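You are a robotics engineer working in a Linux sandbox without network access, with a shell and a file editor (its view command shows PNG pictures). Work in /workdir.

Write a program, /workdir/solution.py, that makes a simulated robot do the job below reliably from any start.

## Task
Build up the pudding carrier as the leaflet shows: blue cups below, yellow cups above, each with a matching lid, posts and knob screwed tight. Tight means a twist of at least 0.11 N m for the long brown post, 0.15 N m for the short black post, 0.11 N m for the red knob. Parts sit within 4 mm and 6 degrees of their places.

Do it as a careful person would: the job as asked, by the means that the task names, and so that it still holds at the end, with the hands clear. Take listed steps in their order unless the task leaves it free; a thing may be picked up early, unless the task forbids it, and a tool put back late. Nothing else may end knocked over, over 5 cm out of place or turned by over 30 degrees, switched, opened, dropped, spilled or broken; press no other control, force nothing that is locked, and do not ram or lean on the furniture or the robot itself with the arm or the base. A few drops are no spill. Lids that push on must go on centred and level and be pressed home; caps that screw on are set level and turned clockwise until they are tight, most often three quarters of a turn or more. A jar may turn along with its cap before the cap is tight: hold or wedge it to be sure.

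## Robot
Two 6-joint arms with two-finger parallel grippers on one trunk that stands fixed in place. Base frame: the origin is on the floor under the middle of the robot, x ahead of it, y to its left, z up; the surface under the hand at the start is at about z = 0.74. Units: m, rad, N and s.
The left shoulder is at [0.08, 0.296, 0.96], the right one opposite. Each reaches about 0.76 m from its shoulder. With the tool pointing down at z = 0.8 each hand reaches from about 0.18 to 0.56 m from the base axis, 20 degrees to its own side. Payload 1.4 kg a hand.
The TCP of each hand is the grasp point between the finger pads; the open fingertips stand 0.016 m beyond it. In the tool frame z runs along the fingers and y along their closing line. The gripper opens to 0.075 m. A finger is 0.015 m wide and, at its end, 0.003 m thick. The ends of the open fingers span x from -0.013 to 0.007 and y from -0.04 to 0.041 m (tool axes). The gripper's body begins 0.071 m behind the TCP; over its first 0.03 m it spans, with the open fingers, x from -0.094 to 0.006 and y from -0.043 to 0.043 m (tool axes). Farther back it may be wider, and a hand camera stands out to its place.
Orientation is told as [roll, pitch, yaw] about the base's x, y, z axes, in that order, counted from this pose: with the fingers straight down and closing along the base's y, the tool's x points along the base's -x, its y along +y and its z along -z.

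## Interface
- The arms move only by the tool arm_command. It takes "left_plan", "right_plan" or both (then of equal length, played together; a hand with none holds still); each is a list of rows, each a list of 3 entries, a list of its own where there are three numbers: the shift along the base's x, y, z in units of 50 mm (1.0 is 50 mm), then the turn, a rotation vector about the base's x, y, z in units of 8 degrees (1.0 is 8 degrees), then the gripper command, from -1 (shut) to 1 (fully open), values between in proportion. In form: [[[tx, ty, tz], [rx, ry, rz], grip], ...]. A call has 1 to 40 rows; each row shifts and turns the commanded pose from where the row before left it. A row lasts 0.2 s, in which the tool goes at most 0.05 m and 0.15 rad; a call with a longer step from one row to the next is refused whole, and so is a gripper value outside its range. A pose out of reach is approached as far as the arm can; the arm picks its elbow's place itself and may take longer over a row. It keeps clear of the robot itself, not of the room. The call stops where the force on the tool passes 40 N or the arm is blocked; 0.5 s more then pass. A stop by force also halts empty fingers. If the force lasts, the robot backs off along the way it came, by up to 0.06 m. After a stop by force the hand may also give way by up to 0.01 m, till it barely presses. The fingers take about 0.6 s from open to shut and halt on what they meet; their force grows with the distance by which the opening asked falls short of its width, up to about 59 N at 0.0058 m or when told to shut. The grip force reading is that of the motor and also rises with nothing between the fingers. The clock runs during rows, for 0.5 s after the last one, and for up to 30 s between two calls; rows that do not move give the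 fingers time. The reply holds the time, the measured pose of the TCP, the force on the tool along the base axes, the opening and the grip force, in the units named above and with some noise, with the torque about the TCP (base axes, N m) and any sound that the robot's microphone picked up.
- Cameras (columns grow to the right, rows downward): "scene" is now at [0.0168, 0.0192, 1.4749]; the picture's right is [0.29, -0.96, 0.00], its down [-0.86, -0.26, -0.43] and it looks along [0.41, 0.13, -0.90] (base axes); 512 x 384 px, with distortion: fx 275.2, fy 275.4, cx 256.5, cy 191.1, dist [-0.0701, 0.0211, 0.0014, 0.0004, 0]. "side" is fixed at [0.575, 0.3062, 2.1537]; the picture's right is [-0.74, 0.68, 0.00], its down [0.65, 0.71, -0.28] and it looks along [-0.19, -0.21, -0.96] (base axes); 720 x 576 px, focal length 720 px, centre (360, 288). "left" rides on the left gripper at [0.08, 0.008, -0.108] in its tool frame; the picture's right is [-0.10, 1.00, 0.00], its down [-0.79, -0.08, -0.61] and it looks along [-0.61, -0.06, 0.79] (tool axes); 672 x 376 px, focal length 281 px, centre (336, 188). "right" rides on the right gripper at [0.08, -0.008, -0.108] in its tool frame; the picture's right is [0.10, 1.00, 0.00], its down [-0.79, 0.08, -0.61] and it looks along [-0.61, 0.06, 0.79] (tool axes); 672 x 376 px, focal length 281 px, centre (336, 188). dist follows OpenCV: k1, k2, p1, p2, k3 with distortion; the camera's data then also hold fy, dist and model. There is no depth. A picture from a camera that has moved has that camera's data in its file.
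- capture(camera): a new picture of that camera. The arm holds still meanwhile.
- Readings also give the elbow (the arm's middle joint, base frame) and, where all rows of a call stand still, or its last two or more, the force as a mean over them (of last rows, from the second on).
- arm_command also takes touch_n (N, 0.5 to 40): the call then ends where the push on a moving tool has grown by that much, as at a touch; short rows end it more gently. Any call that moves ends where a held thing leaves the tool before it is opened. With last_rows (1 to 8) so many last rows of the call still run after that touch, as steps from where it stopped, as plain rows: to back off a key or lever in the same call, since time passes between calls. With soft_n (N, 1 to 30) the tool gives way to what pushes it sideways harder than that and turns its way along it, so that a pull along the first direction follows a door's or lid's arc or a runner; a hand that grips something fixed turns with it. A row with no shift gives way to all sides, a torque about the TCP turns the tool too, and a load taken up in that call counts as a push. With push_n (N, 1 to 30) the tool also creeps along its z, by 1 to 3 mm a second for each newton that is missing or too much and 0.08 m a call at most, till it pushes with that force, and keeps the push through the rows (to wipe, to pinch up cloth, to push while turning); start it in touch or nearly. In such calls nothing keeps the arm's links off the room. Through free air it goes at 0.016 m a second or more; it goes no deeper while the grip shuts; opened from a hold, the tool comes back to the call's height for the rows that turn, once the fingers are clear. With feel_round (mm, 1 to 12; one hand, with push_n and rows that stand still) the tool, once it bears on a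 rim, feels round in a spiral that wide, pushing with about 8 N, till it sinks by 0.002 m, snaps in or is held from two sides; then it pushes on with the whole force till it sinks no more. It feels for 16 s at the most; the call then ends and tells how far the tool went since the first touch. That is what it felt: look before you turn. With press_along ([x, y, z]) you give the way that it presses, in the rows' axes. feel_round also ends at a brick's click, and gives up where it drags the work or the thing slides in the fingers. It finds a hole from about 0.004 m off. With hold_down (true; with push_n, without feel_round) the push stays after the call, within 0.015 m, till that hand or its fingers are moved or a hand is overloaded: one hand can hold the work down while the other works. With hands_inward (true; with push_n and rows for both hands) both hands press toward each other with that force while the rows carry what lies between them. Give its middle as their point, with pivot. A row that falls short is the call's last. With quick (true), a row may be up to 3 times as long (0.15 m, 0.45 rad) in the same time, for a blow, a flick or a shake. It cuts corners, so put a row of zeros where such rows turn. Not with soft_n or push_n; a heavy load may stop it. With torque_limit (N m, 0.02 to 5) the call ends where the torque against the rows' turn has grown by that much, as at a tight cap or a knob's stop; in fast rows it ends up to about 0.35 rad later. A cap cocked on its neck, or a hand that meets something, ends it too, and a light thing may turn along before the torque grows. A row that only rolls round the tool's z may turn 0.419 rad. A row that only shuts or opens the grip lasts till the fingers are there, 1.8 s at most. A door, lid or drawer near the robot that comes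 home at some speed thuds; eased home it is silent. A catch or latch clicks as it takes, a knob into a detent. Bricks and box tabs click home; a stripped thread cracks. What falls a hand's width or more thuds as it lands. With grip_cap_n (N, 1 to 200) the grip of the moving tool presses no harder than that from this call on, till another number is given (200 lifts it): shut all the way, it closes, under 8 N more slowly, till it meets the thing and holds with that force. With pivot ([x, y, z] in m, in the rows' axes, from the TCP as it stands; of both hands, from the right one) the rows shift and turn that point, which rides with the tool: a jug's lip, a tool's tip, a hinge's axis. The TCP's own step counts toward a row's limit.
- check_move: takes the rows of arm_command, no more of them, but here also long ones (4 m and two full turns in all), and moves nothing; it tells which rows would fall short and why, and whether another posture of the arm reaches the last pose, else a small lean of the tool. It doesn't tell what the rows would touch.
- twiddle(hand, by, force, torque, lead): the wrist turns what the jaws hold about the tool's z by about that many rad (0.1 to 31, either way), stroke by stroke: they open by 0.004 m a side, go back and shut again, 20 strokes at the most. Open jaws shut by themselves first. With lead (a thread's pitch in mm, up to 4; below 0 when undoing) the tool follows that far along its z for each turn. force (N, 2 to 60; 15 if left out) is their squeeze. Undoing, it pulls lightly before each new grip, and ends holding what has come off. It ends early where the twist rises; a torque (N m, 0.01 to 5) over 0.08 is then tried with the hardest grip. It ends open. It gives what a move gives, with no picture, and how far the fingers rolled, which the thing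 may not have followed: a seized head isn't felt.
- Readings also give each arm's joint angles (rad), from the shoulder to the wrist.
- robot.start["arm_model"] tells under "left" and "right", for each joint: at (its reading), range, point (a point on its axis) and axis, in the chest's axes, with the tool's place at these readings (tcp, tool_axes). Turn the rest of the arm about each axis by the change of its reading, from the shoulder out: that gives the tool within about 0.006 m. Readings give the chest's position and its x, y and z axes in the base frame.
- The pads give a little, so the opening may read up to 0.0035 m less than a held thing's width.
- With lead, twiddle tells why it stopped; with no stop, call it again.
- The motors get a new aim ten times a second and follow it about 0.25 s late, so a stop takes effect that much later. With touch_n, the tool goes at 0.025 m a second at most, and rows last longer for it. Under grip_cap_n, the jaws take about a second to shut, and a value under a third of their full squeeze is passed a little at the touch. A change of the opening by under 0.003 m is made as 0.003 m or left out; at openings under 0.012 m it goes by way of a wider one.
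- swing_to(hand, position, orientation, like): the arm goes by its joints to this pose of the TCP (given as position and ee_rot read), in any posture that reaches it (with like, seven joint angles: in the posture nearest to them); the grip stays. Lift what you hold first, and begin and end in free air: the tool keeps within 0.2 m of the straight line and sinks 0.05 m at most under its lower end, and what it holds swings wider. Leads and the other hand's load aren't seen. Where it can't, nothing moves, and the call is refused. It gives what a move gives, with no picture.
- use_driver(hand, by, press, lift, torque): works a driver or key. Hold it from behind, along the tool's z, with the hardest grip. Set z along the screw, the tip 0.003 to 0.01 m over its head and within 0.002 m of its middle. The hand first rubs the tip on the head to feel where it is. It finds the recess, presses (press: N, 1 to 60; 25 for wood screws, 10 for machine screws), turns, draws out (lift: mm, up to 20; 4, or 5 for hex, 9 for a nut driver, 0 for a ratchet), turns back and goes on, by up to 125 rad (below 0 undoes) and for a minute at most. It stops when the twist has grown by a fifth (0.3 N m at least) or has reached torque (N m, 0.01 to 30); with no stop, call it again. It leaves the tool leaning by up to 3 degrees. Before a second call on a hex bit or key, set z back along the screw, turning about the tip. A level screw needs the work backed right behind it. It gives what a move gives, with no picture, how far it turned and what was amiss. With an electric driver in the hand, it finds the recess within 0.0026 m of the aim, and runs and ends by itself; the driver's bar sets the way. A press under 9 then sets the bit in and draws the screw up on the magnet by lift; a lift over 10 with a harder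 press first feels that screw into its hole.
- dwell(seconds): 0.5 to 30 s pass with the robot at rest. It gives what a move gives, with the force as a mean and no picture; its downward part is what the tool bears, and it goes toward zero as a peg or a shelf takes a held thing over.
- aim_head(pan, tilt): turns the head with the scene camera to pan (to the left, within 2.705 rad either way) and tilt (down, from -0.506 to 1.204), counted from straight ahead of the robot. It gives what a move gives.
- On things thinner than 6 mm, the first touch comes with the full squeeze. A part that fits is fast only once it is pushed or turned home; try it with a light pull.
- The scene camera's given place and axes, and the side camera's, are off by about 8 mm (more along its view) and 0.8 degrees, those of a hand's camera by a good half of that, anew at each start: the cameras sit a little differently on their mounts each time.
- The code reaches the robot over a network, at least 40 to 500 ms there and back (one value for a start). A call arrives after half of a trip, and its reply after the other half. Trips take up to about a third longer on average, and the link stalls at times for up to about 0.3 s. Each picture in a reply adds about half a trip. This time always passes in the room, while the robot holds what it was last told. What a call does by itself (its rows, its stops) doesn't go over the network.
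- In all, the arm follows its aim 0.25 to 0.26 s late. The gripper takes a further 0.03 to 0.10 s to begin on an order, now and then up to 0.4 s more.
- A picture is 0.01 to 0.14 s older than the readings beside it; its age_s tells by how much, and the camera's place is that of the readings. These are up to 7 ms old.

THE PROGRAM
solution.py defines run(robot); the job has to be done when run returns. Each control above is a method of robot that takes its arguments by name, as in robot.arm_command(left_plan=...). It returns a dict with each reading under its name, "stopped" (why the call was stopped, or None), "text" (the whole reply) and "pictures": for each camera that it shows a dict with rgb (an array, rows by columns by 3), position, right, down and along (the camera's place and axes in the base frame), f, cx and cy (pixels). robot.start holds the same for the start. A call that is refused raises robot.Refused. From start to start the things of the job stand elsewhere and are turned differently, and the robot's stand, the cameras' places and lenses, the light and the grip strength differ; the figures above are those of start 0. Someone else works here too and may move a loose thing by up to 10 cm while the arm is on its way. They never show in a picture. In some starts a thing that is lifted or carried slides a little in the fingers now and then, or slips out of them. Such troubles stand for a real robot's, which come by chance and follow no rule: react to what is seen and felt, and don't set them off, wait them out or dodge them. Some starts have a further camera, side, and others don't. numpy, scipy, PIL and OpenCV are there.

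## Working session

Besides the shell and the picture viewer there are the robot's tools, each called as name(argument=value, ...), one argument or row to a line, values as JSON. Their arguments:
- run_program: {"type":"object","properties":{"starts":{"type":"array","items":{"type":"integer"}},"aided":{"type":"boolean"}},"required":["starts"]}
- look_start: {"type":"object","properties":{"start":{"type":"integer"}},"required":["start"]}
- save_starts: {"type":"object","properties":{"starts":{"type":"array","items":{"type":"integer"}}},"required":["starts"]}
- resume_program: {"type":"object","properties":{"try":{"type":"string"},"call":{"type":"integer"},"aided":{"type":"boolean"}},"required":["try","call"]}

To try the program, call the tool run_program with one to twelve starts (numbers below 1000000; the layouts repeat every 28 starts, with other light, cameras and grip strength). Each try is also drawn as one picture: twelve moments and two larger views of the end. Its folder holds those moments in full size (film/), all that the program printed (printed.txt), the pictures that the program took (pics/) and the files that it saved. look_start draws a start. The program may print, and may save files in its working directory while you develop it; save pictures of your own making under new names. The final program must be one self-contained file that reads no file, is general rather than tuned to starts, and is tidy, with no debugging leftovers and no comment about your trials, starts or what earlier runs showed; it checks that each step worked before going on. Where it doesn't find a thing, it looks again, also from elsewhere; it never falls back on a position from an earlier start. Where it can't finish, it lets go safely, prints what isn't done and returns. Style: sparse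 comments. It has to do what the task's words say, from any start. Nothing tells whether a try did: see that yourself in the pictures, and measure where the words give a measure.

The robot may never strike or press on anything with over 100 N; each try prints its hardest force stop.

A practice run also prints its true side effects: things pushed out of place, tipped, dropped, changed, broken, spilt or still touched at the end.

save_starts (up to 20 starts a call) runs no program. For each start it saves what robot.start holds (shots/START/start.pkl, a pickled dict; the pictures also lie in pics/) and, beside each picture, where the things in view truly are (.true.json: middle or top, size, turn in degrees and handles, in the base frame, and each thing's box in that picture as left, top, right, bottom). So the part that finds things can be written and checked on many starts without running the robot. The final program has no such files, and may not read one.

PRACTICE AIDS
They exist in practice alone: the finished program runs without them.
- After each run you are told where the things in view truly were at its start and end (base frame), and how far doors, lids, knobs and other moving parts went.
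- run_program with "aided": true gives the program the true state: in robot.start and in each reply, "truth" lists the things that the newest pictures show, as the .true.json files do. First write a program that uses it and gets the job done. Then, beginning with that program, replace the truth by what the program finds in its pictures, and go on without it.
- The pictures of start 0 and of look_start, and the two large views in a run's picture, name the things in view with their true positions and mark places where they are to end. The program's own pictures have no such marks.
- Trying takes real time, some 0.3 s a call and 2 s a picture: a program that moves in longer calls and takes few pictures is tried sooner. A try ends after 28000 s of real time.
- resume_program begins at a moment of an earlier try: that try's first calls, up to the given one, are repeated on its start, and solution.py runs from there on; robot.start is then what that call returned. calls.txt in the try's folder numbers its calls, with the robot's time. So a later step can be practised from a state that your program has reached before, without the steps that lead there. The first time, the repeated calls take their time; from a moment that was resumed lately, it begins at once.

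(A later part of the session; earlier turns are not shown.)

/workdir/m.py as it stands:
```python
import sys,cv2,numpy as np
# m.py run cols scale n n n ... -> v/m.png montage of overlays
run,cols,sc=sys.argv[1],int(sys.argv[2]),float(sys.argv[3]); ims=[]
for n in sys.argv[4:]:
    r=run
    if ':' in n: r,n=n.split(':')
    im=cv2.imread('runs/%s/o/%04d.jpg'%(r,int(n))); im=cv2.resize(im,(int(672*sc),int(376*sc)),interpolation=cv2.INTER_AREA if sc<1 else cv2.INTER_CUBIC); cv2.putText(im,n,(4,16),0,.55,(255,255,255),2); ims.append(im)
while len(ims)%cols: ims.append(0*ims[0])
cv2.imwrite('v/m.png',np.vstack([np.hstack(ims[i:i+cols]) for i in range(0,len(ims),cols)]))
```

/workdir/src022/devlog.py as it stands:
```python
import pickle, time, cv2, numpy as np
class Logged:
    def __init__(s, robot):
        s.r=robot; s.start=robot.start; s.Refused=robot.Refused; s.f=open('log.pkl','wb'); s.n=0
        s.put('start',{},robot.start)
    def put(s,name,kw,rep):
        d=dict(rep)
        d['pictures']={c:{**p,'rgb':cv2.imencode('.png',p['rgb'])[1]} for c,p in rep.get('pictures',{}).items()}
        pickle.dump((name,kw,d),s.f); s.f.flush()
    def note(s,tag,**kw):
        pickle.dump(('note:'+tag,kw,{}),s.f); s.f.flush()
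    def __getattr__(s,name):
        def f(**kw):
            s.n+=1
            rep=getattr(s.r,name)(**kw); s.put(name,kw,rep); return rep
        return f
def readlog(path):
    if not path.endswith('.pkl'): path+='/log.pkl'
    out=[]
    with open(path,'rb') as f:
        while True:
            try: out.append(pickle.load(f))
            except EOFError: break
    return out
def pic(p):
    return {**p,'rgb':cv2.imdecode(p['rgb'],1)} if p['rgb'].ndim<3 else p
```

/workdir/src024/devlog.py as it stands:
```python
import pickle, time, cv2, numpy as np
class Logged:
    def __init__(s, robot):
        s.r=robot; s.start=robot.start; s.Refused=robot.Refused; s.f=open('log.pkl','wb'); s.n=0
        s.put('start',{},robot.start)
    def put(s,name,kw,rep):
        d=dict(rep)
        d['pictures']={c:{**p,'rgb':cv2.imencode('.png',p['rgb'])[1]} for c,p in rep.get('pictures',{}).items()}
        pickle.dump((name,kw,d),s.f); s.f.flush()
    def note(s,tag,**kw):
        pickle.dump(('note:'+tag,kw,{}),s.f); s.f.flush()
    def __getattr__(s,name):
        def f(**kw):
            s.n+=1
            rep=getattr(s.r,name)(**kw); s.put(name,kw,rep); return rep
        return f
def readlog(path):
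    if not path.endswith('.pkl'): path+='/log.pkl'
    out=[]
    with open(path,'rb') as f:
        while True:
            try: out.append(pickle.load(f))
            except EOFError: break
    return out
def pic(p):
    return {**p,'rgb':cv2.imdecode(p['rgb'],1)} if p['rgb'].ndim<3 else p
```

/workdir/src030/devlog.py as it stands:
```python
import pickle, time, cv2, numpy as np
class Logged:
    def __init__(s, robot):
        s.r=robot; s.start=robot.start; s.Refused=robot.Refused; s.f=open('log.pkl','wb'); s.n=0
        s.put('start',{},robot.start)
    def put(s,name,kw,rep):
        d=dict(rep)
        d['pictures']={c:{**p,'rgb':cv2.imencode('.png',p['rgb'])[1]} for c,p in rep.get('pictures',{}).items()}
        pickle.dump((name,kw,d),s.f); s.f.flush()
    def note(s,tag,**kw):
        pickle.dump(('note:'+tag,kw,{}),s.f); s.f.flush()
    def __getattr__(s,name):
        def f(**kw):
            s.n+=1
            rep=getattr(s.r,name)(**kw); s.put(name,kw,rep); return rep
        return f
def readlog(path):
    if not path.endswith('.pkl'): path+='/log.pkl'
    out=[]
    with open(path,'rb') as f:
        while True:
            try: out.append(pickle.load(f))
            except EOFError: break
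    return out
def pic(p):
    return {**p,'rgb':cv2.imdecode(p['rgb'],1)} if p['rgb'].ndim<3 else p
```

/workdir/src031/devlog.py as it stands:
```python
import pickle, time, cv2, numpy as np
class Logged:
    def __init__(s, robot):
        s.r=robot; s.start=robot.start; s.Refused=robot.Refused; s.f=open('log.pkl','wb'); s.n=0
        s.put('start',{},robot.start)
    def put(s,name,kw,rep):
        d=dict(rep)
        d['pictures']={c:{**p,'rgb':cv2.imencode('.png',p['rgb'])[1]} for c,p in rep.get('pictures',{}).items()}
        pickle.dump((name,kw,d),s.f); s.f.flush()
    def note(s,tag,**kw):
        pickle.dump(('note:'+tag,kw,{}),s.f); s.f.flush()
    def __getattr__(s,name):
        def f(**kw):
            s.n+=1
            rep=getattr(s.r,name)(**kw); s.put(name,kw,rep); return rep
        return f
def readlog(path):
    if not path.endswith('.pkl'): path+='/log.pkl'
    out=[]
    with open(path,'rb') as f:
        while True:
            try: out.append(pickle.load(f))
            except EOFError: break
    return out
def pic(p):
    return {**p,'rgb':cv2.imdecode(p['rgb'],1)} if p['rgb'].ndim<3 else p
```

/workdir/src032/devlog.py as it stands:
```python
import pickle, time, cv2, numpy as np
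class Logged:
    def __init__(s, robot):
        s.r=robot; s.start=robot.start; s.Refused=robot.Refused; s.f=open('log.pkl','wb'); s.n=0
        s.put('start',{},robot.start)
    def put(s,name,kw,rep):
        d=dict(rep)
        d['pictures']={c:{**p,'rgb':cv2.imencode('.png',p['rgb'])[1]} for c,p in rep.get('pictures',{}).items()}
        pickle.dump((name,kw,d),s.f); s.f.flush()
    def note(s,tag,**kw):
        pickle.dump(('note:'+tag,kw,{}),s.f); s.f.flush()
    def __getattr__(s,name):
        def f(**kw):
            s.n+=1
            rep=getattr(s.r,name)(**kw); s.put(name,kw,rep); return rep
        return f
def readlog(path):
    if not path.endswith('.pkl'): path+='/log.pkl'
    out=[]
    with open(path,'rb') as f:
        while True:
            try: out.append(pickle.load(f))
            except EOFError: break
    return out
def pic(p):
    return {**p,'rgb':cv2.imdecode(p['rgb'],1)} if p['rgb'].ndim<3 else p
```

```bash
cd /workdir && cat src/world.py | sed -n 330,590p; cat src/look.py
```

```text
    def accept(self, view, thing, fit):
        self.measure(thing, view.camera, fit.T, fit.H / 3, fit.g / 3, self.view_noise(view, thing, fit.T))
        if fit.size > 12 and fit.count > 25:
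            thing.sightings, thing.misses, thing.seen_at, thing.fit = thing.sightings + 1, 0, self.clock, fit
        if thing.loose and not thing.settled:
            self.settle(thing)

    def showing(self, view, thing):
        """The share of a thing's outline that the view should show."""
        T = inv(view.camera.pose) @ thing.pose
        middle = apply(T, thing.shape.middle)
        if middle[2] < 0.03 or not view.lens.inside(view.lens.pixels(middle), -view.lens.f[0] * thing.shape.reach / middle[2]):
            return 0.0
        X = apply(T, thing.shape.contours(inv(T)[:3, 3], 0.006)[:, :3])
        free = view.free(view.lens.pixels(X), X[:, 2]) & (X[:, 2] > 0.03)
        return (free & (cast_all(self.others(view, thing, T), X / np.maximum(X[:, 2:], 1e-3))[0] > X[:, 2] - 0.002)).mean()

    def track(self, view, thing):
        """Follows a known thing in a view. One that has plainly gone from its place is forgotten."""
        showing = self.showing(view, thing)
        if showing < (0.12 if thing.kind.folds else 0.3):
            return
        prior = inv(view.camera.pose) @ thing.pose
        spread = self.spread(thing, view.camera)
        fit = self.attempt(view, thing, prior, spread)
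        score = fit.score if fit else 0
        if not (thing.sightings or thing.kind.folds or thing.parent):
            if fit and fit.size > 12 and showing > 0.55:
                view.doubtful.append((thing, score, fit.likeness))
            return
        wide = self.leeway(thing)
        if score < 0.72 and wide.any() and (fit is None or fit.size > 12):
            second = self.attempt(view, thing, prior, spread + wide)
            if second and second.count > 25 and second.score > max(score + 0.12, 0.62):
                self.P[thing.slot, thing.slot] += wide
                fit, score, thing.settled = second, second.score, thing.settled and thing.placed
        if fit and fit.size > 12 and thing.loose and "lid" in thing.kind.name and tilt_of(thing.pose) > 10 * DEGREE:
            fit = self.try_flip(view, thing, fit)
            score = fit.score
        if score < 0.6 and thing.held:
            fit = self.try_swing(view, thing, max(score + 0.2, 0.7)) or fit
            score = fit.score if fit else 0
        if score > 0.55:
            self.accept(view, thing, fit)
        elif showing > 0.55 and thing.loose:
            view.doubtful.append((thing, score, view.likeness(thing.kind, prior, self.others(view, thing, prior))))
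        elif showing > 0.55 and fit and fit.size > 12:
            thing.misses += 1

    def try_flip(self, view, lid, fit):
        """A lid has much the same outline either way up; turns it over if that fits the view better or gets it out of the wood."""
        flipped = self.attempt(view, lid, fit.T @ LID_FLIP, spread_of(0.002, 0.05), fit.T @ LID_FLIP)
        if not flipped or flipped.score < max(fit.score - 0.1, 0.6):
            return fit
        X = apply(view.camera.pose @ np.array([fit.T, flipped.T]), lid.shape.skin(0.004))
        raised = np.diff(np.minimum(X[..., 2] - TABLE, box_distance(X, *self.board)).min(1).clip(max=0))[0]
        better = flipped.score > fit.score + 0.03 and flipped.share * flipped.count > fit.share * fit.count
        if raised < (-0.002 if better else 0.003):
            return fit
        F = np.eye(len(self.P))
        F[lid.slot, lid.slot] = adjoint(LID_FLIP)
        self.P, lid.T = F @ self.P @ F.T, lid.T @ LID_FLIP
        self.loosen(lid, 0.001, 0.03)
        return flipped

    def try_swing(self, view, thing, least):
        """A held thing may have swung about the line between the pads; turns it so if that gives at least some score."""
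        hinge = pose(None, apply(thing.T, apply(inv(thing.T), (0, 0, 0.006)) * UP))
        hand, spread, best = inv(view.camera.pose) @ thing.parent.pose, spread_of(0.003, 0.1), None
        for T in hinge @ pose(rot(1, np.r_[-6:0, 1:7] * 15 * DEGREE)) @ inv(hinge) @ thing.T:
            fit = self.attempt(view, thing, hand @ T, spread)
            if fit and fit.score > least and fit.count > 30 and view.likeness(thing.kind, fit.T, self.others(view, thing, fit.T)) > 0.45:
                least, best = fit.score, (T, fit)
        if best:
            thing.T = best[0]
            self.P[thing.slot, thing.slot] += spread
            return best[1]

    @staticmethod
    def leeway(thing):
        """How far a thing may have moved unnoticed."""
        if thing.kind.name == "base":
            return spread_of([0.005, 0.005, 0], [0, 0, 8 * DEGREE])
        if thing.placed and thing.settled:
            return spread_of(0.0005, [3 * DEGREE, 3 * DEGREE, 8 * DEGREE]) * bool(thing.kind.folds)
        return spread_of(0.005, 8 * DEGREE)

    def levels(self, view, uv):
        """The heights at which a thing seen at a pixel may rest: by the board, or on the carrier."""
        camera, out = view.camera.pose, [(TABLE + BOARD) / 2]
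        ray = camera[:3, :3] @ view.lens.rays(uv)
        for thing in self.things:
            top = apply(thing.pose, (0, 0, thing.shape.ledge))
            spot = camera[:3, 3] + ray * (top[2] + 0.015 - camera[2, 3]) / ray[2]
            if thing.in_carrier and np.hypot(*(spot - top)[:2]) < thing.shape.radius + 0.015 and np.abs(np.subtract(out, top[2])).min() > 0.01:
                out.append(top[2])
        return out

    def guesses(self, view, kind, uv, level):
        """The ways in which a thing may rest at a pixel, as (pose, spread, lean)."""
        camera = view.camera.pose
        ray, out = camera[:3, :3] @ view.lens.rays(uv), []
        for rest in kind.rests:
            if rest == 0:
                lean = 0.05 if level < BOARD else 0.15
                ways = [(rot(2, a), 0.004) for a in np.arange(4 if kind.folds else 1) * np.pi / 6]
                spread = spread_of([0.03, 0.03, 0.006], [lean, lean, 0.3 * bool(kind.folds)])
            else:
                ways = [(rot(2, a) @ rot(1, rest), 0.001) for a in np.arange(12 if rest < 3 else 1) * np.pi / 6]
                spread = spread_of([0.03, 0.03, 0.006], [0.2, 0.2, 0])
            for R, above in ways:
                height = level + above - kind.shape.lowest(rest) + R[2] @ kind.shape.middle
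                middle = camera[:3, 3] + ray * (height - camera[2, 3]) / ray[2]
                T, S = pose(R, middle - R @ kind.shape.middle), spread.copy()
                S[:3, :3] = R.T @ S[:3, :3] @ R
                lever = adjoint(pose(None, kind.shape.middle))
                out.append((T, lever @ S @ lever.T, rest))
        return out

    def identify(self, view, kinds, uv):
        """The best explanation of a patch of paint: (fit, thing, spread) or None."""
        back, tries, free = inv(view.camera.pose), [], self.unexplained(view, kinds[0].paint)
        planes = {p: np.where(free, plane, np.minimum(plane, 0.4)) for p, plane in view.planes.items()}
        J = view.camera.twists(len(self.P))
        unsure = J @ self.P @ J.T
        for level, kind in itertools.product(self.levels(view, uv), kinds):
            ranked = []
            for T, spread, rest in self.guesses(view, kind, uv, level):
                span = view.lens.f[0] * kind.shape.reach / max(apply(back @ T, kind.shape.middle)[2], 0.05) * 0.7
                start, score = view.slide(kind.shape, back @ T, span, planes)
                ranked.append((score, rest, level, Thing(kind, T, None), spread, start))
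            ranked.sort(key=lambda r: -r[0])
            tries += [r for r in ranked if r[1] == 0][:2] + [r for r in ranked if r[1] > 0][:4]
        best = None
        for _, rest, level, thing, spread, start in sorted(tries, key=lambda r: r[1] > 0):
            A = adjoint(inv(thing.T))
            fit = self.attempt(view, thing, back @ thing.T, spread + A @ unsure @ A.T, start)
            if fit and fit.count > 14:
                there = view.camera.pose @ fit.T
                low = there[2, 3] + thing.shape.lowest(tilt_of(there))
                fit.rank = fit.score + 0.05 * np.log(fit.count) + 0.02 * (rest == 0) - 0.05 * (rest > 2)
                fit.rank -= 20 * max(abs(low - level) - 0.018, 0) + 0.5 * max(abs(tilt_of(there) - rest) - 0.25, 0)
                if best is None or fit.rank > best[0].rank:
                    best = fit, thing, spread
                if fit.score > 0.9 and fit.size > 14:
                    break
        return best if best and best[0].score > 0.62 and best[0].likeness > 0.45 and best[0].rank > 0.78 else None

    def chart(self, view):
        """Notes where the pixels of a view lie on the table and which paint each should show, -1 where a loose thing is."""
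        camera = view.camera.pose
        rays = view.lens.grid @ camera[:3, :3].T.astype(np.float32)
        view.depth = (0.765 - camera[2, 3]) / np.minimum(rays[..., 2], -1e-3)
        view.spots = camera[:3, 3].astype(np.float32) + rays * view.depth[..., None]
        view.expected, nearest = np.zeros(view.cover[::2, ::2].shape, int), np.full(view.cover[::2, ::2].shape, np.inf)
        for thing in self.things:
            T = inv(camera) @ thing.pose
            if apply(T, thing.shape.middle)[2] > 0.02:
                window = tuple(slice(s.start // 2, (s.stop + 1) // 2) for s in view.lens.window(apply(T, thing.shape.hull)))
                rays = view.lens.grid[::2, ::2][window]
                depth, paint, _ = (a.reshape(rays.shape[:2]) for a in cast_all([(thing.shape, T)], rays.reshape(-1, 3)))
                view.expected[window] = np.where(depth < nearest[window], paint if thing.in_carrier else -1, view.expected[window])
                nearest[window] = np.minimum(nearest[window], depth)

    @staticmethod
    def unexplained(view, paint):
        """The pixels where nothing that is known accounts for a paint."""
        known = cv2.dilate(np.isin(view.expected, (-1, paint)).astype(np.uint8), np.ones((3, 3))).repeat(2, 0).repeat(2, 1)
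        return (known[:view.cover.shape[0], :view.cover.shape[1]] == 0) & (view.cover > 8)

    def suspects(self, view, kind):
        """The pixels where a thing of some kind is looked for: all if one is lacking, else those near the hand
        to which one that is out of sight may have been moved."""
        inside = ((view.spots > WORK_AREA[0]) & (view.spots < WORK_AREA[1])).all(-1) & (view.depth < 1.1)
        if kind in self.wanted() and not (kind.folds and self.of(kind.name)):
            return inside
        strays = [t for t in self.of(kind.name) if t.loose and t.seen_at < self.clock
                  and np.linalg.norm(t.middle - view.camera.pose[:3, 3]) < 0.4 and self.showing(view, t) <= 0.55]
        near = [((view.spots - t.middle.astype(np.float32)) ** 2).sum(-1) < 0.13 ** 2 for t in strays]
        return inside & (view.depth < 0.3) & np.any(near, 0)

    def discover(self, view):
        self.chart(view)
        for paint in dict.fromkeys(kind.paint for kind in KINDS.values()):
            areas = {kind: self.suspects(view, kind) for kind in KINDS.values() if kind.paint == paint}
            group, fresh, failures = [kind for kind in areas if areas[kind].any()], np.any(list(areas.values()), 0), 0
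            while failures < 3 and fresh.any():
                size = max(int(min(kind.shape.radius for kind in group) * view.lens.f[0] / np.median(view.depth[fresh])), 2)
                mask = ((view.planes[paint] > 0.5) & fresh & self.unexplained(view, paint)).astype(np.float32)
                dense = cv2.blur(cv2.blur(mask, (size + 1,) * 2), (size + 1,) * 2) * mask
                y, x = np.unravel_index(dense.argmax(), dense.shape)
                if dense[y, x] < 0.25:
                    break
                found = self.identify(view, [kind for kind in areas if kind in group or not kind.folds], np.array([x, y], float))
                if found and self.admit(view, *found):
                    self.chart(view)
                else:
                    failures += 1
                fresh &= np.hypot(*np.ogrid[-y:fresh.shape[0] - y, -x:fresh.shape[1] - x]) > (0.5 if found else 1.3) * size

    def admit(self, view, fit, thing, spread):
        middle = apply(view.camera.pose @ fit.T, thing.shape.middle)
        if box_distance(middle, *WORK_AREA) > 0 or any(t.covers(middle) for t in self.things):
            return False
        if thing.kind.name == "base":
            thing.T, spread = pose(thing.T[:3, :3], (*thing.T[:2, 3], BOARD)), spread_of([0.03, 0.03, 1e-4], [1e-4, 1e-4, 0.3])
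        kin = [t for t in self.of(thing.kind.name) if t.sightings > 1]
        strays = [t for t in kin if t.loose and t.seen_at < self.clock and np.linalg.norm(t.middle - middle) < 0.13]
        if len(kin) >= thing.kind.count and strays and fit.size > 12:
            self.forget(min(strays, key=lambda t: np.linalg.norm(t.middle - middle)))
        thing.slot = self.allot(spread)
        self.things.append(thing)
        self.accept(view, thing, fit)
        return True

    def wanted(self):
        """The kinds of which fewer things are known for sure than there are."""
        return [kind for kind in KINDS.values() if sum(t.sightings > 1 for t in self.of(kind.name)) < kind.count]

    def weed(self):
        """Forgets a thing that has only been glimpsed, if a better known one turns out to be in the same place."""
        for thing in [t for t in self.things if t.loose and t.sightings < 2]:
            if any(other.sightings > thing.sightings and other.covers(thing.middle) for other in self.things):
                self.forget(thing)

    def observe(self, name, picture, only=None):
        self.clock += 1
        view = self.open_view(name, picture)
        eye = view.camera.pose[:3, 3]
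        self.weed()
        things = [t for t in self.things if only is None or t in only]
        for thing in sorted(things, key=lambda t: (t.kind.name != "base", not t.placed, np.linalg.norm(t.middle - eye) / t.shape.radius)):
            with contextlib.suppress(*NUMERIC_ERRORS):
                self.track(view, thing)
        with contextlib.suppress(*NUMERIC_ERRORS):
            for thing, score, likeness in view.doubtful:
                if thing in self.things:
                    self.reconsider(view, thing, score, likeness)
            if only is None:
                self.discover(view)
        return view

    def reconsider(self, view, thing, score, likeness):
        """A thing doesn't look as expected: it lies another way, or it has gone."""
        self.things.remove(thing)
        kinds = [kind for kind in KINDS.values() if kind.paint == thing.kind.paint and kind.name != "base"]
        self.chart(view)
        found = self.identify(view, kinds, view.lens.pixels(apply(inv(view.camera.pose), thing.middle)))
        better = found and found[0].size > 12 and found[0].score > score + 0.2 * (thing.sightings > 1)
        near = np.linalg.norm(thing.middle - view.camera.pose[:3, 3]) < 0.25
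        if better and self.admit(view, *found) or likeness < 0.1 or score < (0.2 * near if thing.sightings else 0.4):
            self.spare.append(thing.slot)
        else:
            self.things.append(thing)
from plan import *
from devview import say  #dev

# A hand's first views: the point looked at (from the base, ahead and to the hand's side), the distance and the heading.
SURVEY = (0, 0, 0.26, 0), (0.08, 0.25, 0.27, -0.5), (-0.1, 0.3, 0.26, 0.5), (-0.12, 0.05, 0.25, -0.9), (0, 0, 0.2, -0.8)


class Scout:
    """Gets the arms about and keeps the picture of the world up to date."""

    def __init__(self, robot):
        self.robot, self.world = robot, World()
        self.drives = {hand: Drive(robot, self.world, hand) for hand in SIDE}
        self.planner, self.missed_at, self.sights = Planner(self.world), None, []

    def loose(self, *names):
        return [t for t in self.world.things if t.kind.name in names and t.loose and t.sightings]

    def seen(self, thing):
        return thing.seen_at == self.world.clock

    def look(self, camera, only=None):
        view = self.world.observe(camera, self.robot.capture(camera=camera)["pictures"][camera], only)
        self.robot.drawn(self.world, view)  #dev
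        return view

    def parked(self, hand):
        return np.abs(self.world.arms[hand].q - self.planner.parked[hand]).max() < 0.06

    def park(self, hand):
        if not self.parked(hand):
            self.travel(hand, self.planner.parked[hand], make_way=False)

    def travel(self, hand, q, width=None, make_way=True):
        """Takes an arm through free air to the readings q, with the other arm out of the way if need be."""
        drive, held = self.drives[hand], self.planner.held_by(hand)
        span = max(drive.arm.width, width or 0)
        paths = self.planner.transit(hand, q, span)
        if make_way and (paths is None or len(paths) > 3 and not held) and not self.parked(other_than(hand)):
            self.park(other_than(hand))
            paths = self.planner.transit(hand, q, span)
        if paths is None:
            raise Setback(f"no free way for the {hand} arm")
        drive.follow(*paths, speed=LOADED if held else BRISK)
        if width and abs(width - drive.opening) > 0.001:
            drive.open(width)

    def go_to_any(self, hand, goals):
        """Takes an empty arm to the first of some readings that there is a free way to; tells whether there was one."""
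        for q in goals[:3]:
            paths = self.planner.transit(hand, q, self.world.arms[hand].width)
            if paths is not None:
                self.drives[hand].follow(*paths)
                return True
        return False

    def view_from(self, hand, point, distances, dislike=None, skip=()):
        """Looks at a point with a hand's camera, if there is a place to do so from."""
        if self.go_to_any(hand, self.planner.viewpoints(hand, point, distances, dislike, skip)):
            self.look(hand)

    def look_anew(self, hand, thing):
        """Looks at a thing from another side than the hand's camera has now or has had lately."""
        point, camera = thing.middle, self.world.arms[hand].camera
        used = [unit(point - eye) for target, eye in self.sights[-8:] + [(point, camera.pose[:3, 3])] if np.linalg.norm(target - point) < 0.03]
        self.view_from(hand, point, [0.18, 0.22, 0.27],
                       lambda sight: 2 * ((sight @ np.transpose(used)) ** 8).max(1) + thing.loose * sight[:, 2], [thing])
        self.sights.append((point, camera.pose[:3, 3]))

    def overview(self, pan=0.0, tilt=1.05):
        self.robot.aim_head(pan=pan, tilt=tilt)
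        return self.look("scene")

    def survey(self):
        """Finds the base and the parts. The same pictures tell where the arms truly are."""
        world, planner = self.world, self.planner
        for camera in ("scene", "left", "right"):
            world.observe(camera, self.robot.start["pictures"][camera])
        for hand in SIDE:
            self.park(hand)
        for pan in (0.0, 0.5, -0.5):
            view = self.overview(pan)
            if world.of("base"):
                break
        world.find_board()
        planner.map_paper(view)
        for hand, side in SIDE.items():
            for x, y, far, heading in SURVEY:
                wish = unit([np.cos(heading), side * np.sin(heading), -1.3])
                self.view_from(hand, world.home + (x, side * y, 0.02), [far, far + 0.03], lambda sight: 3 * (1 - sight @ wish), world.things)
            world.find_board()
            self.confirm(hand)
            self.park(hand)
        if not world.of("base"):
            raise Setback("the base is nowhere to be seen", 4)
        world.find_stand(view)
        self.search(lambda: not world.wanted())

    def nearer_hand(self, point):
        return "left" if point[1] > 0 else "right"

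    def confirm(self, hand):
        """Takes a closer look at what has only been glimpsed on a hand's side, and forgets what two such looks don't show."""
        tried = []
        for kind in KINDS.values():
            if sum(t.sightings > 0 for t in self.world.of(kind.name)) > kind.count and self.loose(kind.name):
                min(self.loose(kind.name), key=lambda t: t.fit.score).sightings = 0
        while True:
            glimpsed = [t for t in self.world.things if t.sightings < 2 and t.loose and self.nearer_hand(t.middle) == hand]
            untried = [t for t in glimpsed if sum(np.linalg.norm(t.middle - p) < 0.03 for p in tried) < 2]
            if not untried:
                break
            thing = min(untried, key=lambda t: np.linalg.norm(t.middle - self.world.arms[hand].tool[:3, 3]))
            tried.append(thing.middle)
            self.look_anew(hand, thing)
        for thing in glimpsed:
            if not thing.sightings:
                self.world.forget(thing)

    def search(self, found):
        """Looks round till found() holds: where a thing was missed, from the head, and then all over the work area."""
        if self.missed_at is not None:
            centre, self.missed_at = np.r_[self.missed_at[:2], BOARD], None
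            for far, step in ((0.24, (0, 0, 0)), (0.3, (-0.06, 0.06, 0)), (0.3, (0.06, -0.06, 0))):
                if not found():
                    self.view_from(self.nearer_hand(centre), centre + step, [far, far + 0.04], None, self.world.things)
        if not found():
            for hand in SIDE:
                self.park(hand)
            self.overview()
        for hand, side in SIDE.items():
            spots = [(x, side * y, BOARD) for y in (0.06, 0.26, 0.46) for x in (0.19, 0.35, 0.5, 0.66)]
            for spot in [None, self.world.home + 0.1 * UP, *spots]:
                if found():
                    return
                if spot is not None:
                    self.view_from(hand, np.array(spot), [0.22, 0.26, 0.3], None, self.world.things)
                self.confirm(hand)
            self.park(hand)
```

```bash
cd /workdir && python m.py 032_start321 2 1.0 90 106 108 146 && cp v/m.png v/m1.png; python - <<'E'
import cv2
im=cv2.imread('/workdir/runs/032_start321/o/0106.jpg'); print(im.shape)
E
ls runs/032_start321 runs/032_start321/pics | head -30
```

```text
(376, 672, 3)
runs/032_start321:
calls.txt
cp_0085.pkl
dev.txt
film
film.png
log.pkl
o
pics
printed.txt
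solution.py

runs/032_start321/pics:
000_left.json
000_left.png
000_right.json
000_right.png
000_scene.json
000_scene.png
000_side.json
000_side.png
005_scene.json
005_scene.png
008_left.json
008_left.png
010_left.json
010_left.png
013_left.json
013_left.png
015_left.json
```

View /workdir/v/m1.png

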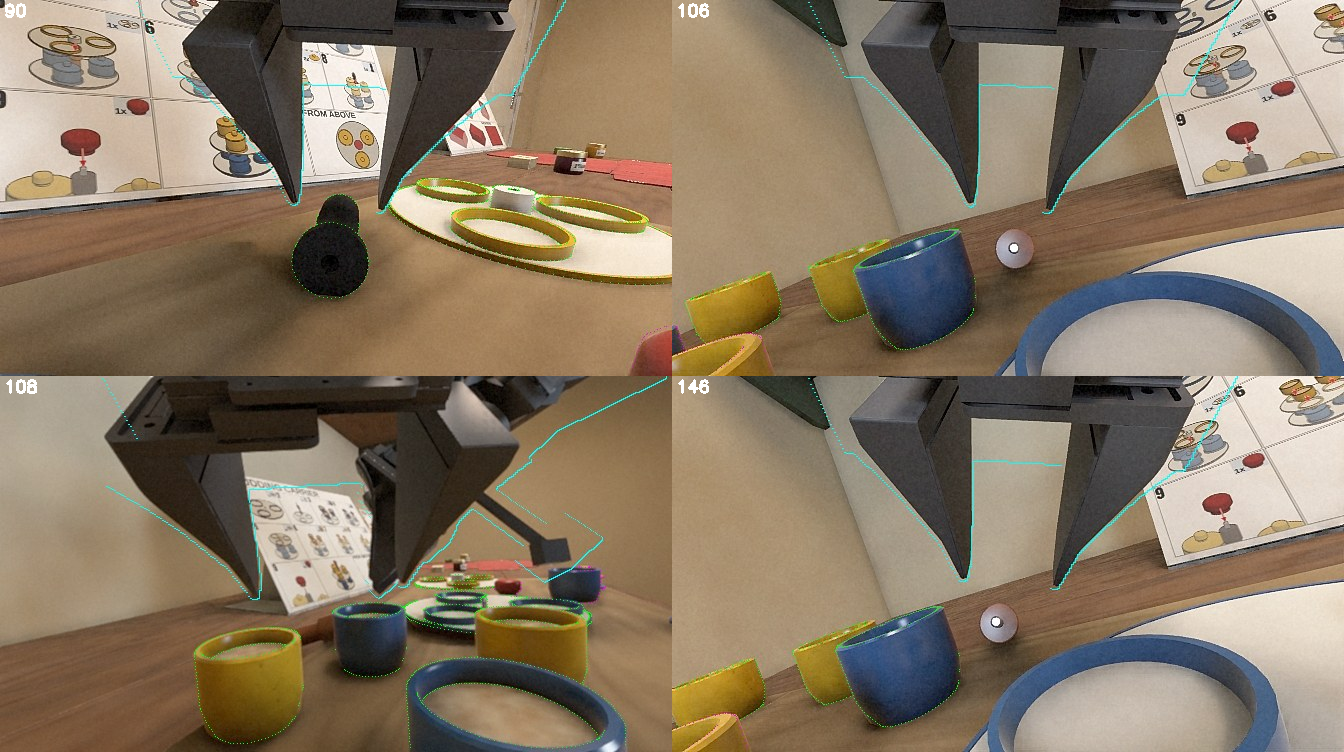

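```bash
cd /workdir && cat src/see.py src/parts.py; cat t_rp2.py t.py
```

```text
from body import *


def soft(x):
    return 1 / (1 + np.exp(-np.clip(x, -30, 30)))


def paint_planes(rgb):
    """How well each pixel matches each paint, from 0 to 1."""
    log = np.log(cv2.GaussianBlur(rgb, (0, 0), 0.5) + 8)
    a, b, light = log[..., 0] - log[..., 1], log[..., 1] - log[..., 2], log.max(2)
    blue = soft(-(a + b + 0.1) / 0.07)
    grey, lit = soft((0.4 - a - b) / 0.07) * (1 - blue), soft((light - 4.15) / 0.1)
    yellowish, reddish = soft((0.3 + 0.25 * b - a) / 0.04), soft((0.42 * a - b) / 0.04)
    return {BLUE: blue, YELLOW: soft((b - 0.72) / 0.07) * yellowish, RED: soft((a - 0.55) / 0.06) * reddish,
            BROWN: soft((a - 0.54) / 0.035) * (1 - reddish) * (1 - yellowish),
            WHITE: soft((0.45 - a - b) / 0.05) * (1 - blue) * soft((light - 4.5) / 0.1),
            PUDDING: soft((0.75 - a - b) / 0.07) * (1 - blue) * lit,
            BLACK: grey * (1 - lit), STEEL: grey * lit, DARK: (5.6 - light) * 0.8}


class Edges:
    """Points X on a model's edges, with their pixels, normals, weights and the paints on either side.
    A search adds where each was found, how well the paints match there and how far to trust it."""

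    def __init__(self, X, uv, normal, depth, weight, paints):
        self.X, self.uv, self.normal, self.depth, self.weight, self.paints = X, uv, normal, depth, weight, paints
        self.found = self.match = self.trust = None


class Fit:
    """A pose in the camera's frame with the information H and the pull g that the edges give about it."""

    def __init__(self, T, H, g, edges, miss):
        self.T, self.H, self.g, self.edges, self.miss = T, H, g, edges, miss
        hits = np.minimum(2 * edges.match, 1) * np.exp(-0.5 * (miss / 0.9) ** 2)
        self.count = edges.weight.sum()
        self.share = hits @ edges.weight / self.count
        self.likeness = self.score = self.size = self.rank = 0.0


class View:
    """A picture, with the means to fit models to it. shaded allows for blue looking black where little light falls."""

    def __init__(self, rgb, lens, camera):
        self.lens, self.camera, self.rgb = lens, camera, rgb
        self.planes = paint_planes(self.rgb)
        self.shaded = {**self.planes, BLUE: self.planes[BLUE] + 0.6 * self.planes[BLACK]}
        self.cover = np.full(self.rgb.shape[:2], 9, np.float32)
        self.doubtful, self.depth, self.spots, self.expected = [], None, None, None

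    def add_cover(self, blocks, grow):
        """Notes the depth of the robot's own parts, given as (block, pose in the camera's frame), grown by some pixels."""
        depth = np.full(self.cover[::2, ::2].shape, 9, np.float32)
        for block, T in blocks:
            X = apply(T, block.points)
            if X[:, 2].max() > 0.02:
                window = tuple(slice(s.start // 2, (s.stop + 1) // 2) for s in self.lens.window(X))
                rays = self.lens.grid[::2, ::2][window]
                if rays.size:
                    depth[window] = np.minimum(depth[window], block.cast(inv(T)[:3, 3], rays @ T[:3, :3].astype(np.float32)))
        depth = depth.repeat(2, 0).repeat(2, 1)[:self.cover.shape[0], :self.cover.shape[1]]
        self.cover = np.minimum(self.cover, cv2.erode(depth, cv2.getStructuringElement(cv2.MORPH_ELLIPSE, (2 * grow + 1,) * 2)))

    def free(self, uv, depth):
        return (sample(self.cover, uv, cv2.INTER_NEAREST) > depth) & self.lens.inside(uv, 1)

    def project(self, T, X, tangents):
        C = apply(T, X)
        uv = self.lens.pixels(C)
        run = self.lens.pixels(C + 1e-4 * tangents @ T[:3, :3].T) - uv
        weight = np.minimum(1, np.linalg.norm(run, axis=1) * C[:, 2] / (1e-4 * self.lens.f[0]))
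        return uv, unit(run)[:, ::-1] * [1, -1], C[:, 2], weight

    def edges(self, shape, T, others=()):
        step = 3 * max(apply(T, shape.middle)[2], 0.08) / self.lens.f[0]
        rows = shape.contours(inv(T)[:3, 3], step)
        seen = self.project(T, rows[:, :3], rows[:, 3:])
        keep = (seen[2] > 0.03) & self.lens.inside(seen[0]) & self.free(seen[0], seen[2])
        rows, (uv, normal, depth, weight) = rows[keep], (a[keep] for a in seen)
        rays = self.lens.rays(np.r_[uv - 0.6 * normal, uv + 0.6 * normal])
        hit, paints, owner = (a.reshape(2, -1) for a in cast_all([(shape, T), *others], rays))
        plain = paints[0] == paints[1]
        keep = (hit.min(0) > depth - 0.004) & ((owner == 0) & (hit < depth + 0.008)).any(0)
        keep &= ~plain | (paints[0] != NOTHING) & (hit.max(0) > hit.min(0) + 0.005)
        weight = weight * np.where(plain | np.isin(paints, (NOTHING, STEEL, WHITE)).all(0), 0.4, 1)
        return Edges(rows[keep, :3], uv[keep], normal[keep], depth[keep], weight[keep], paints[:, keep])

    def finger_edges(self, width, T):
        X, tangents, inward = finger_outline(width)
        uv, normal, depth, weight = self.project(T, X, tangents)
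        normal *= -np.sign(((self.lens.pixels(apply(T, X + 1e-4 * inward)) - uv) * normal).sum(1))[:, None]
        return Edges(X, uv, normal, 0 * depth, weight, np.outer([DARK, NOTHING], np.ones(len(X), int)))

    def search(self, edges, span):
        """Finds for each point the edge in the picture that has the right paints, within span pixels."""
        steps = np.arange(-span - 3, span + 3.1, 0.5)
        points = edges.uv[:, None] + steps[:, None] * edges.normal[:, None]
        level, plain = np.zeros(points.shape[:2], np.float32), edges.paints[0] == edges.paints[1]
        for paint in set(np.unique(edges.paints)) - {NOTHING} | {DARK}:
            sign = (edges.paints[0] == paint).astype(np.float32) - (edges.paints[1] == paint) + 2.5 * (plain & (paint == DARK))
            if sign.any():
                level[sign != 0] += sign[sign != 0, None] * sample(self.shaded[paint], points[sign != 0])
        fall = cv2.filter2D(level, -1, np.array([[1, 1, 1, 0, -1, -1, -1]], np.float32) / 3) * self.free(points, edges.depth[:, None])
        fall[plain] = np.abs(fall[plain])
        best = ((fall + 0.05) * np.exp(-0.5 * (steps / (span + 0.5)) ** 2) * (np.abs(steps) <= span)).argmax(1)
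        shift, fine = steps[best], np.arange(-2.5, 2.6, 0.5)
        for _ in range(2):
            strip = sample(self.rgb, edges.uv[:, None] + (shift[:, None] + fine)[..., None] * edges.normal[:, None])
            contrast = strip[:, 8] - strip[:, 2]
            slope = np.maximum(np.einsum("nsc,nc->ns", strip[:, 2:] - strip[:, :-2], unit(contrast)), 0)
            slope = slope ** 2 * np.exp(-0.5 * (fine[1:-1] / 1.3) ** 2)
            shift = shift + slope @ fine[1:-1] / (slope.sum(1) + 1e-6)
        edges.found = edges.uv + shift[:, None] * edges.normal
        edges.match = np.clip((fall[np.arange(len(best)), best] - 0.1) / 0.3, 0, 1)
        edges.trust = np.maximum(edges.match, 0.3 * (span <= 2)) * np.clip(np.linalg.norm(contrast, axis=1) / 20, 0, 1)

    def misses(self, edges, T):
        C = apply(T, edges.X)
        g = edges.normal * self.lens.f / C[:, 2:]
        g = np.c_[g, -(g * C[:, :2]).sum(1) / C[:, 2]] @ T[:3, :3]
        return ((edges.found - self.lens.pixels(C)) * edges.normal).sum(1), np.c_[g, np.cross(edges.X, g)]

    def fit(self, outline, prior, spread, spans, T=None):
        """The likeliest pose of a model whose edges outline(T) gives, from a prior pose with covariance spread."""
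        T = prior if T is None else T
        for span in spans:
            edges = outline(T)
            if edges.weight.sum() < 6:
                return None
            self.search(edges, span)
            for last in (False, False, True):
                miss, J = self.misses(edges, T)
                w = edges.trust * edges.weight / ((1 + (miss / (0.3 * span + 0.2)) ** 2) * (0.5 + span / 6)) ** 2
                H, g = J.T @ (w[:, None] * J), J.T @ (w * miss)
                if not last:
                    T = nudged(prior, spread @ np.linalg.solve(np.eye(6) + H @ spread, g + H @ between(prior, T)))
        return Fit(T, H, g, edges, miss)

    def render(self, shape, T, others=(), margin=0, stride=1):
        """The window round a thing, the paints that show of it there, and where nothing else is expected."""
        window = tuple(slice(s.start, s.stop, stride) for s in self.lens.window(apply(T, shape.hull), margin))
        rays = self.lens.grid[window]
        depth, paint, owner = (a.reshape(rays.shape[:2]) for a in cast_all([(shape, T), *others], rays.reshape(-1, 3)))
        own = (owner == 0) & (depth < self.cover[window])
        return window, paint * own, (owner < 0) & (self.cover[window] > 8)

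    def likeness(self, kind, T, others):
        """The share of a thing's pixels that have its paints, less the same paint spilling round it."""
        pixels = self.lens.f[0] * kind.shape.radius / max(apply(T, kind.shape.middle)[2], 0.05)
        window, paint, empty = self.render(kind.shape, T, others, 8, int(pixels / 14) + 1)
        if (paint > 0).sum() < 12:
            return 0.0
        paints = [p for p in np.unique(paint) if p not in (NOTHING, STEEL)] or [kind.paint]
        weights = np.array([min((paint == p).sum(), 30) + 1 for p in paints])
        shares = [self.shaded[p][window][paint == p].sum() / max((paint == p).sum(), 1) for p in paints]
        match = np.exp(np.log(np.add(shares, 0.01)) @ weights / weights.sum())
        near, far = (cv2.dilate((paint > 0).astype(np.uint8), np.ones((k, k))) > 0 for k in (3, 9))
        band = far & ~near & empty
        spill, paper = (self.shaded[p][window][band].sum() / (band.sum() + 10) for p in (kind.paint, WHITE))
        return match - 0.7 * spill - 3 * max(paper - 0.55, 0)

    def slide(self, shape, T, span, planes=None):
        """Shifts a thing in the picture by up to span pixels to where its paints fit best; gives pose and score."""
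        middle = apply(T, shape.middle)
        stride = int(self.lens.f[0] * shape.reach / max(middle[2], 0.05) / 18) + 1
        uv = self.lens.pixels(apply(T, shape.hull))
        low, high = np.maximum(uv.min(0) - 2 * stride, -span), np.minimum(uv.max(0) + 2 * stride, self.lens.size + span)
        if (high < low + 3 * stride).any():
            return T, 0.0
        n = int(np.ceil(span / stride))
        grid = np.stack(np.meshgrid(*(np.arange(a - n * stride, b + n * stride, stride) for a, b in zip(low, high))), -1)
        inner = grid[n:-n, n:-n]
        paint = cast_all([(shape, T)], self.lens.rays(inner.reshape(-1, 2)))[1].reshape(inner.shape[:2])
        free, score = self.free(grid, middle[2]), np.zeros((2 * n + 1,) * 2)
        for p in set(np.unique(paint)) - {NOTHING, STEEL}:
            weight = 0.3 if p in (WHITE, PUDDING) else 1
            seen = (sample((planes or self.planes)[p], grid) - 0.4) * free
            score += weight * cv2.matchTemplate(seen, cv2.GaussianBlur((paint == p).astype(np.float32), (0, 0), 0.8), cv2.TM_CCORR)
        y, x = np.unravel_index(score.argmax(), score.shape)
        target = self.lens.rays(self.lens.pixels(middle) + stride * np.array([x - n, y - n]))
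        return pose(exp_rot(np.cross(unit(middle), unit(target)))) @ T, score.max() * (stride * middle[2] / self.lens.f[0]) ** 2
from geo import *

TABLE, BOARD = 0.74, 0.754
RING_CENTRES = [53.9 * np.array([np.cos(a), np.sin(a)]) for a in np.radians([180, 60, -60])]


def turned(*runs):
    """A solid about the shape's axis, from runs of a paint followed by profile points."""
    return (0, 0), [(r, z, run[0]) for run in runs for r, z in run[1:]]


def rings(paint, z, height):
    return [(c, [(30.35, z, paint), (30.35, z + height, paint), (27.8, z + height, paint), (26, z, paint)]) for c in RING_CENTRES]


def cup_shape(paint):
    return Shape(turned([paint, (0, 0), (22, 0), (24.7, 6), (27, 14), (27.4, 41), (26.7, 42), (24.7, 42), (24, 41)],
                        [PUDDING, (23.8, 33), (0, 33)]))


def lid_shape(paint):
    return Shape(turned([paint, (0, 0), (18, 0), (22, 6), (27.4, 6), (27.4, 8.2), (5.7, 13),
                         (5.7, 15.3), (7.9, 16.3), (7.9, 24.5), (6.4, 26), (0, 26)]))


BASE = Shape(turned([NOTHING, (0, 0), (80, 0)], [BLUE, (80, 10.4), (88.5, 10.4), (88.5, 13)], [WHITE, (86.8, 13)],
                    [STEEL, (3, 13), (3, 23), (1.5, 25), (0, 25)]), *rings(BLUE, 13, 6.5))
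TIER = Shape(turned([YELLOW, (0, 0), (88, 0), (88, 3)], [WHITE, (87.6, 3), (13, 3), (13, 20)], [NOTHING, (3.5, 20), (3.5, 5), (0, 5)]),
             *rings(YELLOW, 3, 6))
LONG_POST = Shape(turned([BROWN, (0, 0), (14, 0), (14, 5), (9, 11.7), (9, 46), (12.4, 50), (12.4, 72)],
                         [STEEL, (3, 72), (3, 102), (1.5, 104), (0, 104)]))
SHORT_POST = Shape(turned([BLACK, (0, 0), (14, 0), (14, 5), (9, 12), (9, 38), (11, 42), (11, 64)],
                          [STEEL, (3, 64), (3, 74), (1.5, 76), (0, 76)]))
KNOB = Shape(turned([RED, (0, 0), (12, 0), (12, 8), (17.6, 11.5), (17.7, 23), (16.3, 25.6), (0, 25.6)]))
LID_FLIP = pose(rot(0, np.pi), (0, 0, 0.0142))


class Kind:
    """leans: how its axis may lean (degrees) on a flat top; perches: how else it may be found, as across an edge;
    flops: leans from which it tips over the right way; bands: (low, high, width) in mm where it may be held, the best first;
    force: how hard; folds: its symmetry, 0 if round."""

    def __init__(self, name, shape, paint, count, weight, leans, perches, bands, force, folds=0, flops=()):
        self.name, self.shape, self.paint, self.count, self.weight = name, shape, paint, count, weight
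        self.leans, self.rests, self.flops, self.releases = map(np.radians, (leans, [*leans, *perches], flops, [*leans, *flops]))
        self.bands, self.force, self.folds = np.array(bands) / 1000, force, folds


KINDS = {kind.name: kind for kind in [
    Kind("base", BASE, WHITE, 1, 0, [0], [], [], 0, folds=3),
    Kind("tier", TIER, WHITE, 1, 2.6, [0], [], [(13, 17, 26)], 35, folds=3),
    Kind("long post", LONG_POST, BROWN, 1, 0.2, [0, 90.6], [78, 104], [(55, 67, 25), (19, 39, 18)], 25),
    Kind("short post", SHORT_POST, BLACK, 1, 0.2, [0, 93], [80, 108], [(47, 59, 22), (19, 31, 18)], 25),
    Kind("knob", KNOB, RED, 1, 0.1, [0, 63, 90], [180], [(14.5, 19.5, 35.5), (3, 5, 24)], 20, flops=[105]),
    Kind("blue cup", cup_shape(BLUE), BLUE, 3, 1.3, [0, 88], [27, 180], [(20, 38, 55)], 30),
    Kind("yellow cup", cup_shape(YELLOW), YELLOW, 3, 1.3, [0, 88], [27, 180], [(20, 38, 55)], 30),
    Kind("blue lid", lid_shape(BLUE), BLUE, 3, 0.1, [0], [36, 145], [(19, 23, 16), (6.5, 7.5, 55)], 15, flops=[35, 60]),
    Kind("yellow lid", lid_shape(YELLOW), YELLOW, 3, 0.1, [0], [36, 145], [(19, 23, 16), (6.5, 7.5, 55)], 15, flops=[35, 60])]}
# closed replay of a dev run from a checkpoint: replay(run, first, last) feeds the logged replies to the job
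import sys, glob; sys.path.insert(0,'/workdir/'+__import__('os').environ.get('SRC','src'))
from t_cp import *; from devlog import *
import job, look, handle, screw
class Stop(BaseException): pass
_L={}
def dec(d): return {**d,'pictures':{c:pic(p) for c,p in d.get('pictures',{}).items()}}
class R:
    Refused=KeyError
    def __init__(s,L,n,N,drawn): s.L,s.n,s.N,s.hook=L,n,N,drawn; s.start=dec(L[0][2])
    def note(s,*a,**k): pass
    def checkpoint(s,*a): pass
    def stroke(s,*a): pass
    def drawn(s,W,view): s.hook and s.hook(s.n,W,view)
    def __getattr__(s,name):
        def f(**kw):
            s.n+=1
            if s.n>=min(s.N+1,len(s.L)): raise Stop
            a,k,rep=s.L[s.n]
            if a!=name or sorted(k)!=sorted(kw): print('  diverged at',s.n,a,name); raise Stop
            return dec(rep)
        return f
def replay(run,first,last,drawn=None,say=None):
    if run not in _L: _L.clear(); _L[run]=[r for r in readlog('/workdir/runs/'+run) if not r[0].startswith('note')]
    n=max(k for k in (int(f[-8:-4]) for f in glob.glob('/workdir/runs/%s/cp_*.pkl'%run)) if k<=first)
    J=cp(run,n); r=R(_L[run],n,last,drawn); J.robot=r
    for d in J.drives.values(): d.robot=r
    look.say=job.say=handle.say=screw.say=(lambda *a: print(r.n,*a)) if say else (lambda *a:None)
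    try: J.build()
    except Stop: pass
    return J
from t_rp2 import *
import world, time
orc=world.World.reconsider; oid=world.World.identify
def idf(self,view,kinds,uv):
    b=oid(self,view,kinds,uv)
    if b: f=b[0]; print('  identify',b[1].kind.name,apply(view.camera.pose@f.T,b[1].shape.middle),'tilt %.0f score %.2f like %.2f n %.0f rank %.2f'%(tilt_of(view.camera.pose@f.T)/DEGREE,f.score,f.likeness,f.count,f.rank))
    return b
def rc(self,view,thing,score,likeness):
    print('  reconsider',thing.kind.name,thing.middle,'%.2f %.2f'%(score,likeness),thing.sightings); orc(self,view,thing,score,likeness); print('   kept' if thing in self.things else '   dropped')
world.World.identify=idf; world.World.reconsider=rc
for a in sys.argv[1:]:
    r,s,f,l=a.split(':'); print('==',s); replay(r+'_start'+s,int(f),int(l),lambda n,W,v:print(n),say=True)
```

```bash
cd /workdir && python - <<'E'
import sys; sys.path.insert(0,'src')
from devlog import *
L=readlog('runs/032_start321'); n=-1; last=None
for name,kw,d in L:
    if name.startswith('note'): continue
    n+=1
    t=[t for t in d.get('truth') or [] if 'long' in t['name']]
    if t:
        s=(t[0]['centre'],t[0]['yaw'],t[0]['tilt'])
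        if s!=last: print(n,name,s)
        last=s
E
SRC=src032 timeout 500 python t.py 032:321:85:330 2>&1 | grep -B1 -A1 -i "long\|SETB\|div" | grep -v "^--" | cut -c1-150 | head -120
```

```text
0 start ([0.668, 0.067, 0.767], 22.0, 75)
187 arm_command ([0.666, 0.072, 0.767], 75.0, 74)
94   in hand True 0.8316334650559298 [  41.342   -0.051  -25.814    5.243 -873.239   -7.735] [0.556 0.512 0.995 9.495 6.267 3.632]
  reconsider long post [0.662 0.067 0.766] 0.31 0.17 2
   kept
96   in hand True 0.8527694031593253 [  41.313   -0.056  -25.768    3.964 -874.767   -8.333] [0.494 0.475 0.838 7.257 4.468 3.615]
  reconsider long post [0.662 0.067 0.766] 0.36 0.18 2
   kept
99   down [ 0.952 -0.336 -1.099]
  reconsider long post [0.662 0.067 0.766] 0.38 0.22 2
   kept
103
103 take long post right [0.662 0.067 0.766] cost 8.235638555505979 tilt 74.76512717246317 tool 51.642792195438204 [0.403 0.029 0.754]
  reconsider long post [0.662 0.067 0.766] 0.10 0.03 2
   dropped
106
Setback: the long post has gone from its place
106 SETBACK the long post has gone from its place
108
  identify long post [0.672 0.054 0.757] tilt 95 score 0.80 like 0.81 n 27 rank 0.96
110
  reconsider long post [0.67  0.057 0.759] 0.81 0.81 0
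  identify long post [0.669 0.056 0.76 ] tilt 78 score 0.82 like 0.84 n 53 rank 1.02
   dropped
   kept
  reconsider long post [0.67  0.056 0.76 ] 0.38 0.47 1
   kept
116
  reconsider long post [0.67  0.056 0.76 ] 0.01 0.02 1
   dropped
136
  identify long post [0.664 0.065 0.764] tilt 100 score 0.64 like 0.75 n 37 rank 0.82
138
  reconsider long post [0.664 0.066 0.764] 0.22 0.45 0
  identify long post [0.666 0.066 0.762] tilt 76 score 0.69 like 0.80 n 52 rank 0.89
   dropped
142
142 take long post right [0.662 0.067 0.766] cost 8.079509733463198 tilt 75.42255828270852 tool 52.592598198175935 [0.403 0.029 0.754]
  reconsider long post [0.662 0.067 0.766] 0.08 0.02 2
   dropped
146
Setback: the long post has gone from its place
146 SETBACK the long post has gone from its place
  identify long post [0.675 0.05  0.756] tilt 92 score 0.82 like 0.82 n 42 rank 1.01
148
154 take blue cup left [0.603 0.1   0.775] cost 4.386681670072951 tilt 0.3117023978896481 tool 30.27807284432464 [0.403 0.029 0.754]
  reconsider long post [0.674 0.052 0.757] 0.37 0.36 2
   kept
165   in hand True 0.7251796532942414 [   13.725     0.952    26.197  -335.995 -2589.796   123.138] [ 0.983  0.584  0.597 10.445  6.507  7.815]
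  reconsider long post [0.674 0.052 0.757] 0.33 0.43 2
  identify long post [0.662 0.064 0.766] tilt 99 score 0.71 like 0.75 n 21 rank 0.87
   kept
167   in hand True 0.7420651837884182 [   13.728     0.719    26.337  -337.65  -2586.404   116.601] [0.882 0.503 0.538 7.467 4.838 7.811]
  reconsider long post [0.674 0.052 0.757] -0.01 -0.03 2
   dropped
170   down [ 0.568 -0.52  -0.121]
  identify long post [0.665 0.065 0.764] tilt 103 score 0.64 like 0.70 n 21 rank 0.80
174
Setback: the long post can't be gripped where it lies
174 SETBACK the long post can't be gripped where it lies
  reconsider blue cup [0.403 0.028 0.775] 0.54 0.67 41
177
  reconsider long post [0.666 0.065 0.764] 0.39 0.62 0
   dropped
179
  identify long post [0.667 0.086 0.757] tilt 81 score 0.75 like 0.73 n 26 rank 0.91
181
  reconsider long post [0.667 0.086 0.758] 0.32 0.55 0
   dropped
  identify long post [0.683 0.05  0.754] tilt 103 score 0.68 like 0.83 n 55 rank 0.88
183
185
185 take long post right [0.685 0.05  0.751] cost 12.781064688813743 tilt 109.51222179516537 tool 60.878493209085036 [ 0.66  -0.228  0.768]
  reconsider long post [0.685 0.051 0.751] 0.14 0.21 2
   dropped
189
Setback: the long post has gone from its place
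189 SETBACK the long post has gone from its place
192
  identify long post [0.667 0.063 0.76 ] tilt 101 score 0.74 like 0.83 n 46 rank 0.94
194
  reconsider long post [0.665 0.065 0.761] 0.56 0.81 0
  identify long post [0.668 0.061 0.76 ] tilt 79 score 0.80 like 0.90 n 85 rank 1.02
   dropped
   kept
  reconsider long post [0.668 0.061 0.76 ] 0.44 0.53 1
  identify long post [0.661 0.066 0.772] tilt 71 score 0.67 like 0.68 n 15 rank 0.81
   kept
200
  reconsider long post [0.668 0.061 0.76 ] 0.28 0.20 1
   kept
202
  reconsider long post [0.668 0.061 0.76 ] 0.02 0.03 1
   dropped
220
  identify long post [0.673 0.058 0.757] tilt 77 score 0.77 like 0.88 n 70 rank 0.99
222
  reconsider long post [0.673 0.059 0.758] 0.53 0.56 0
   kept
224
  reconsider long post [0.673 0.059 0.758] 0.54 0.58 0
   kept
251
  identify long post [0.672 0.106 0.758] tilt 94 score 0.71 like 0.79 n 66 rank 0.92
253
264
  reconsider long post [0.67  0.103 0.759] 0.04 0.06 0
   dropped
282
  identify long post [0.672 0.06  0.759] tilt 77 score 0.77 like 0.86 n 70 rank 0.98
284
  reconsider long post [0.672 0.061 0.759] 0.62 0.77 0
   kept
286
  reconsider long post [0.672 0.061 0.759] 0.76 0.89 0
   kept
313
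  identify long post [0.674 0.109 0.757] tilt 94 score 0.68 like 0.78 n 66 rank 0.89
315
323
Setback: no long post is to be seen
324 SETBACK no long post is to be seen
```

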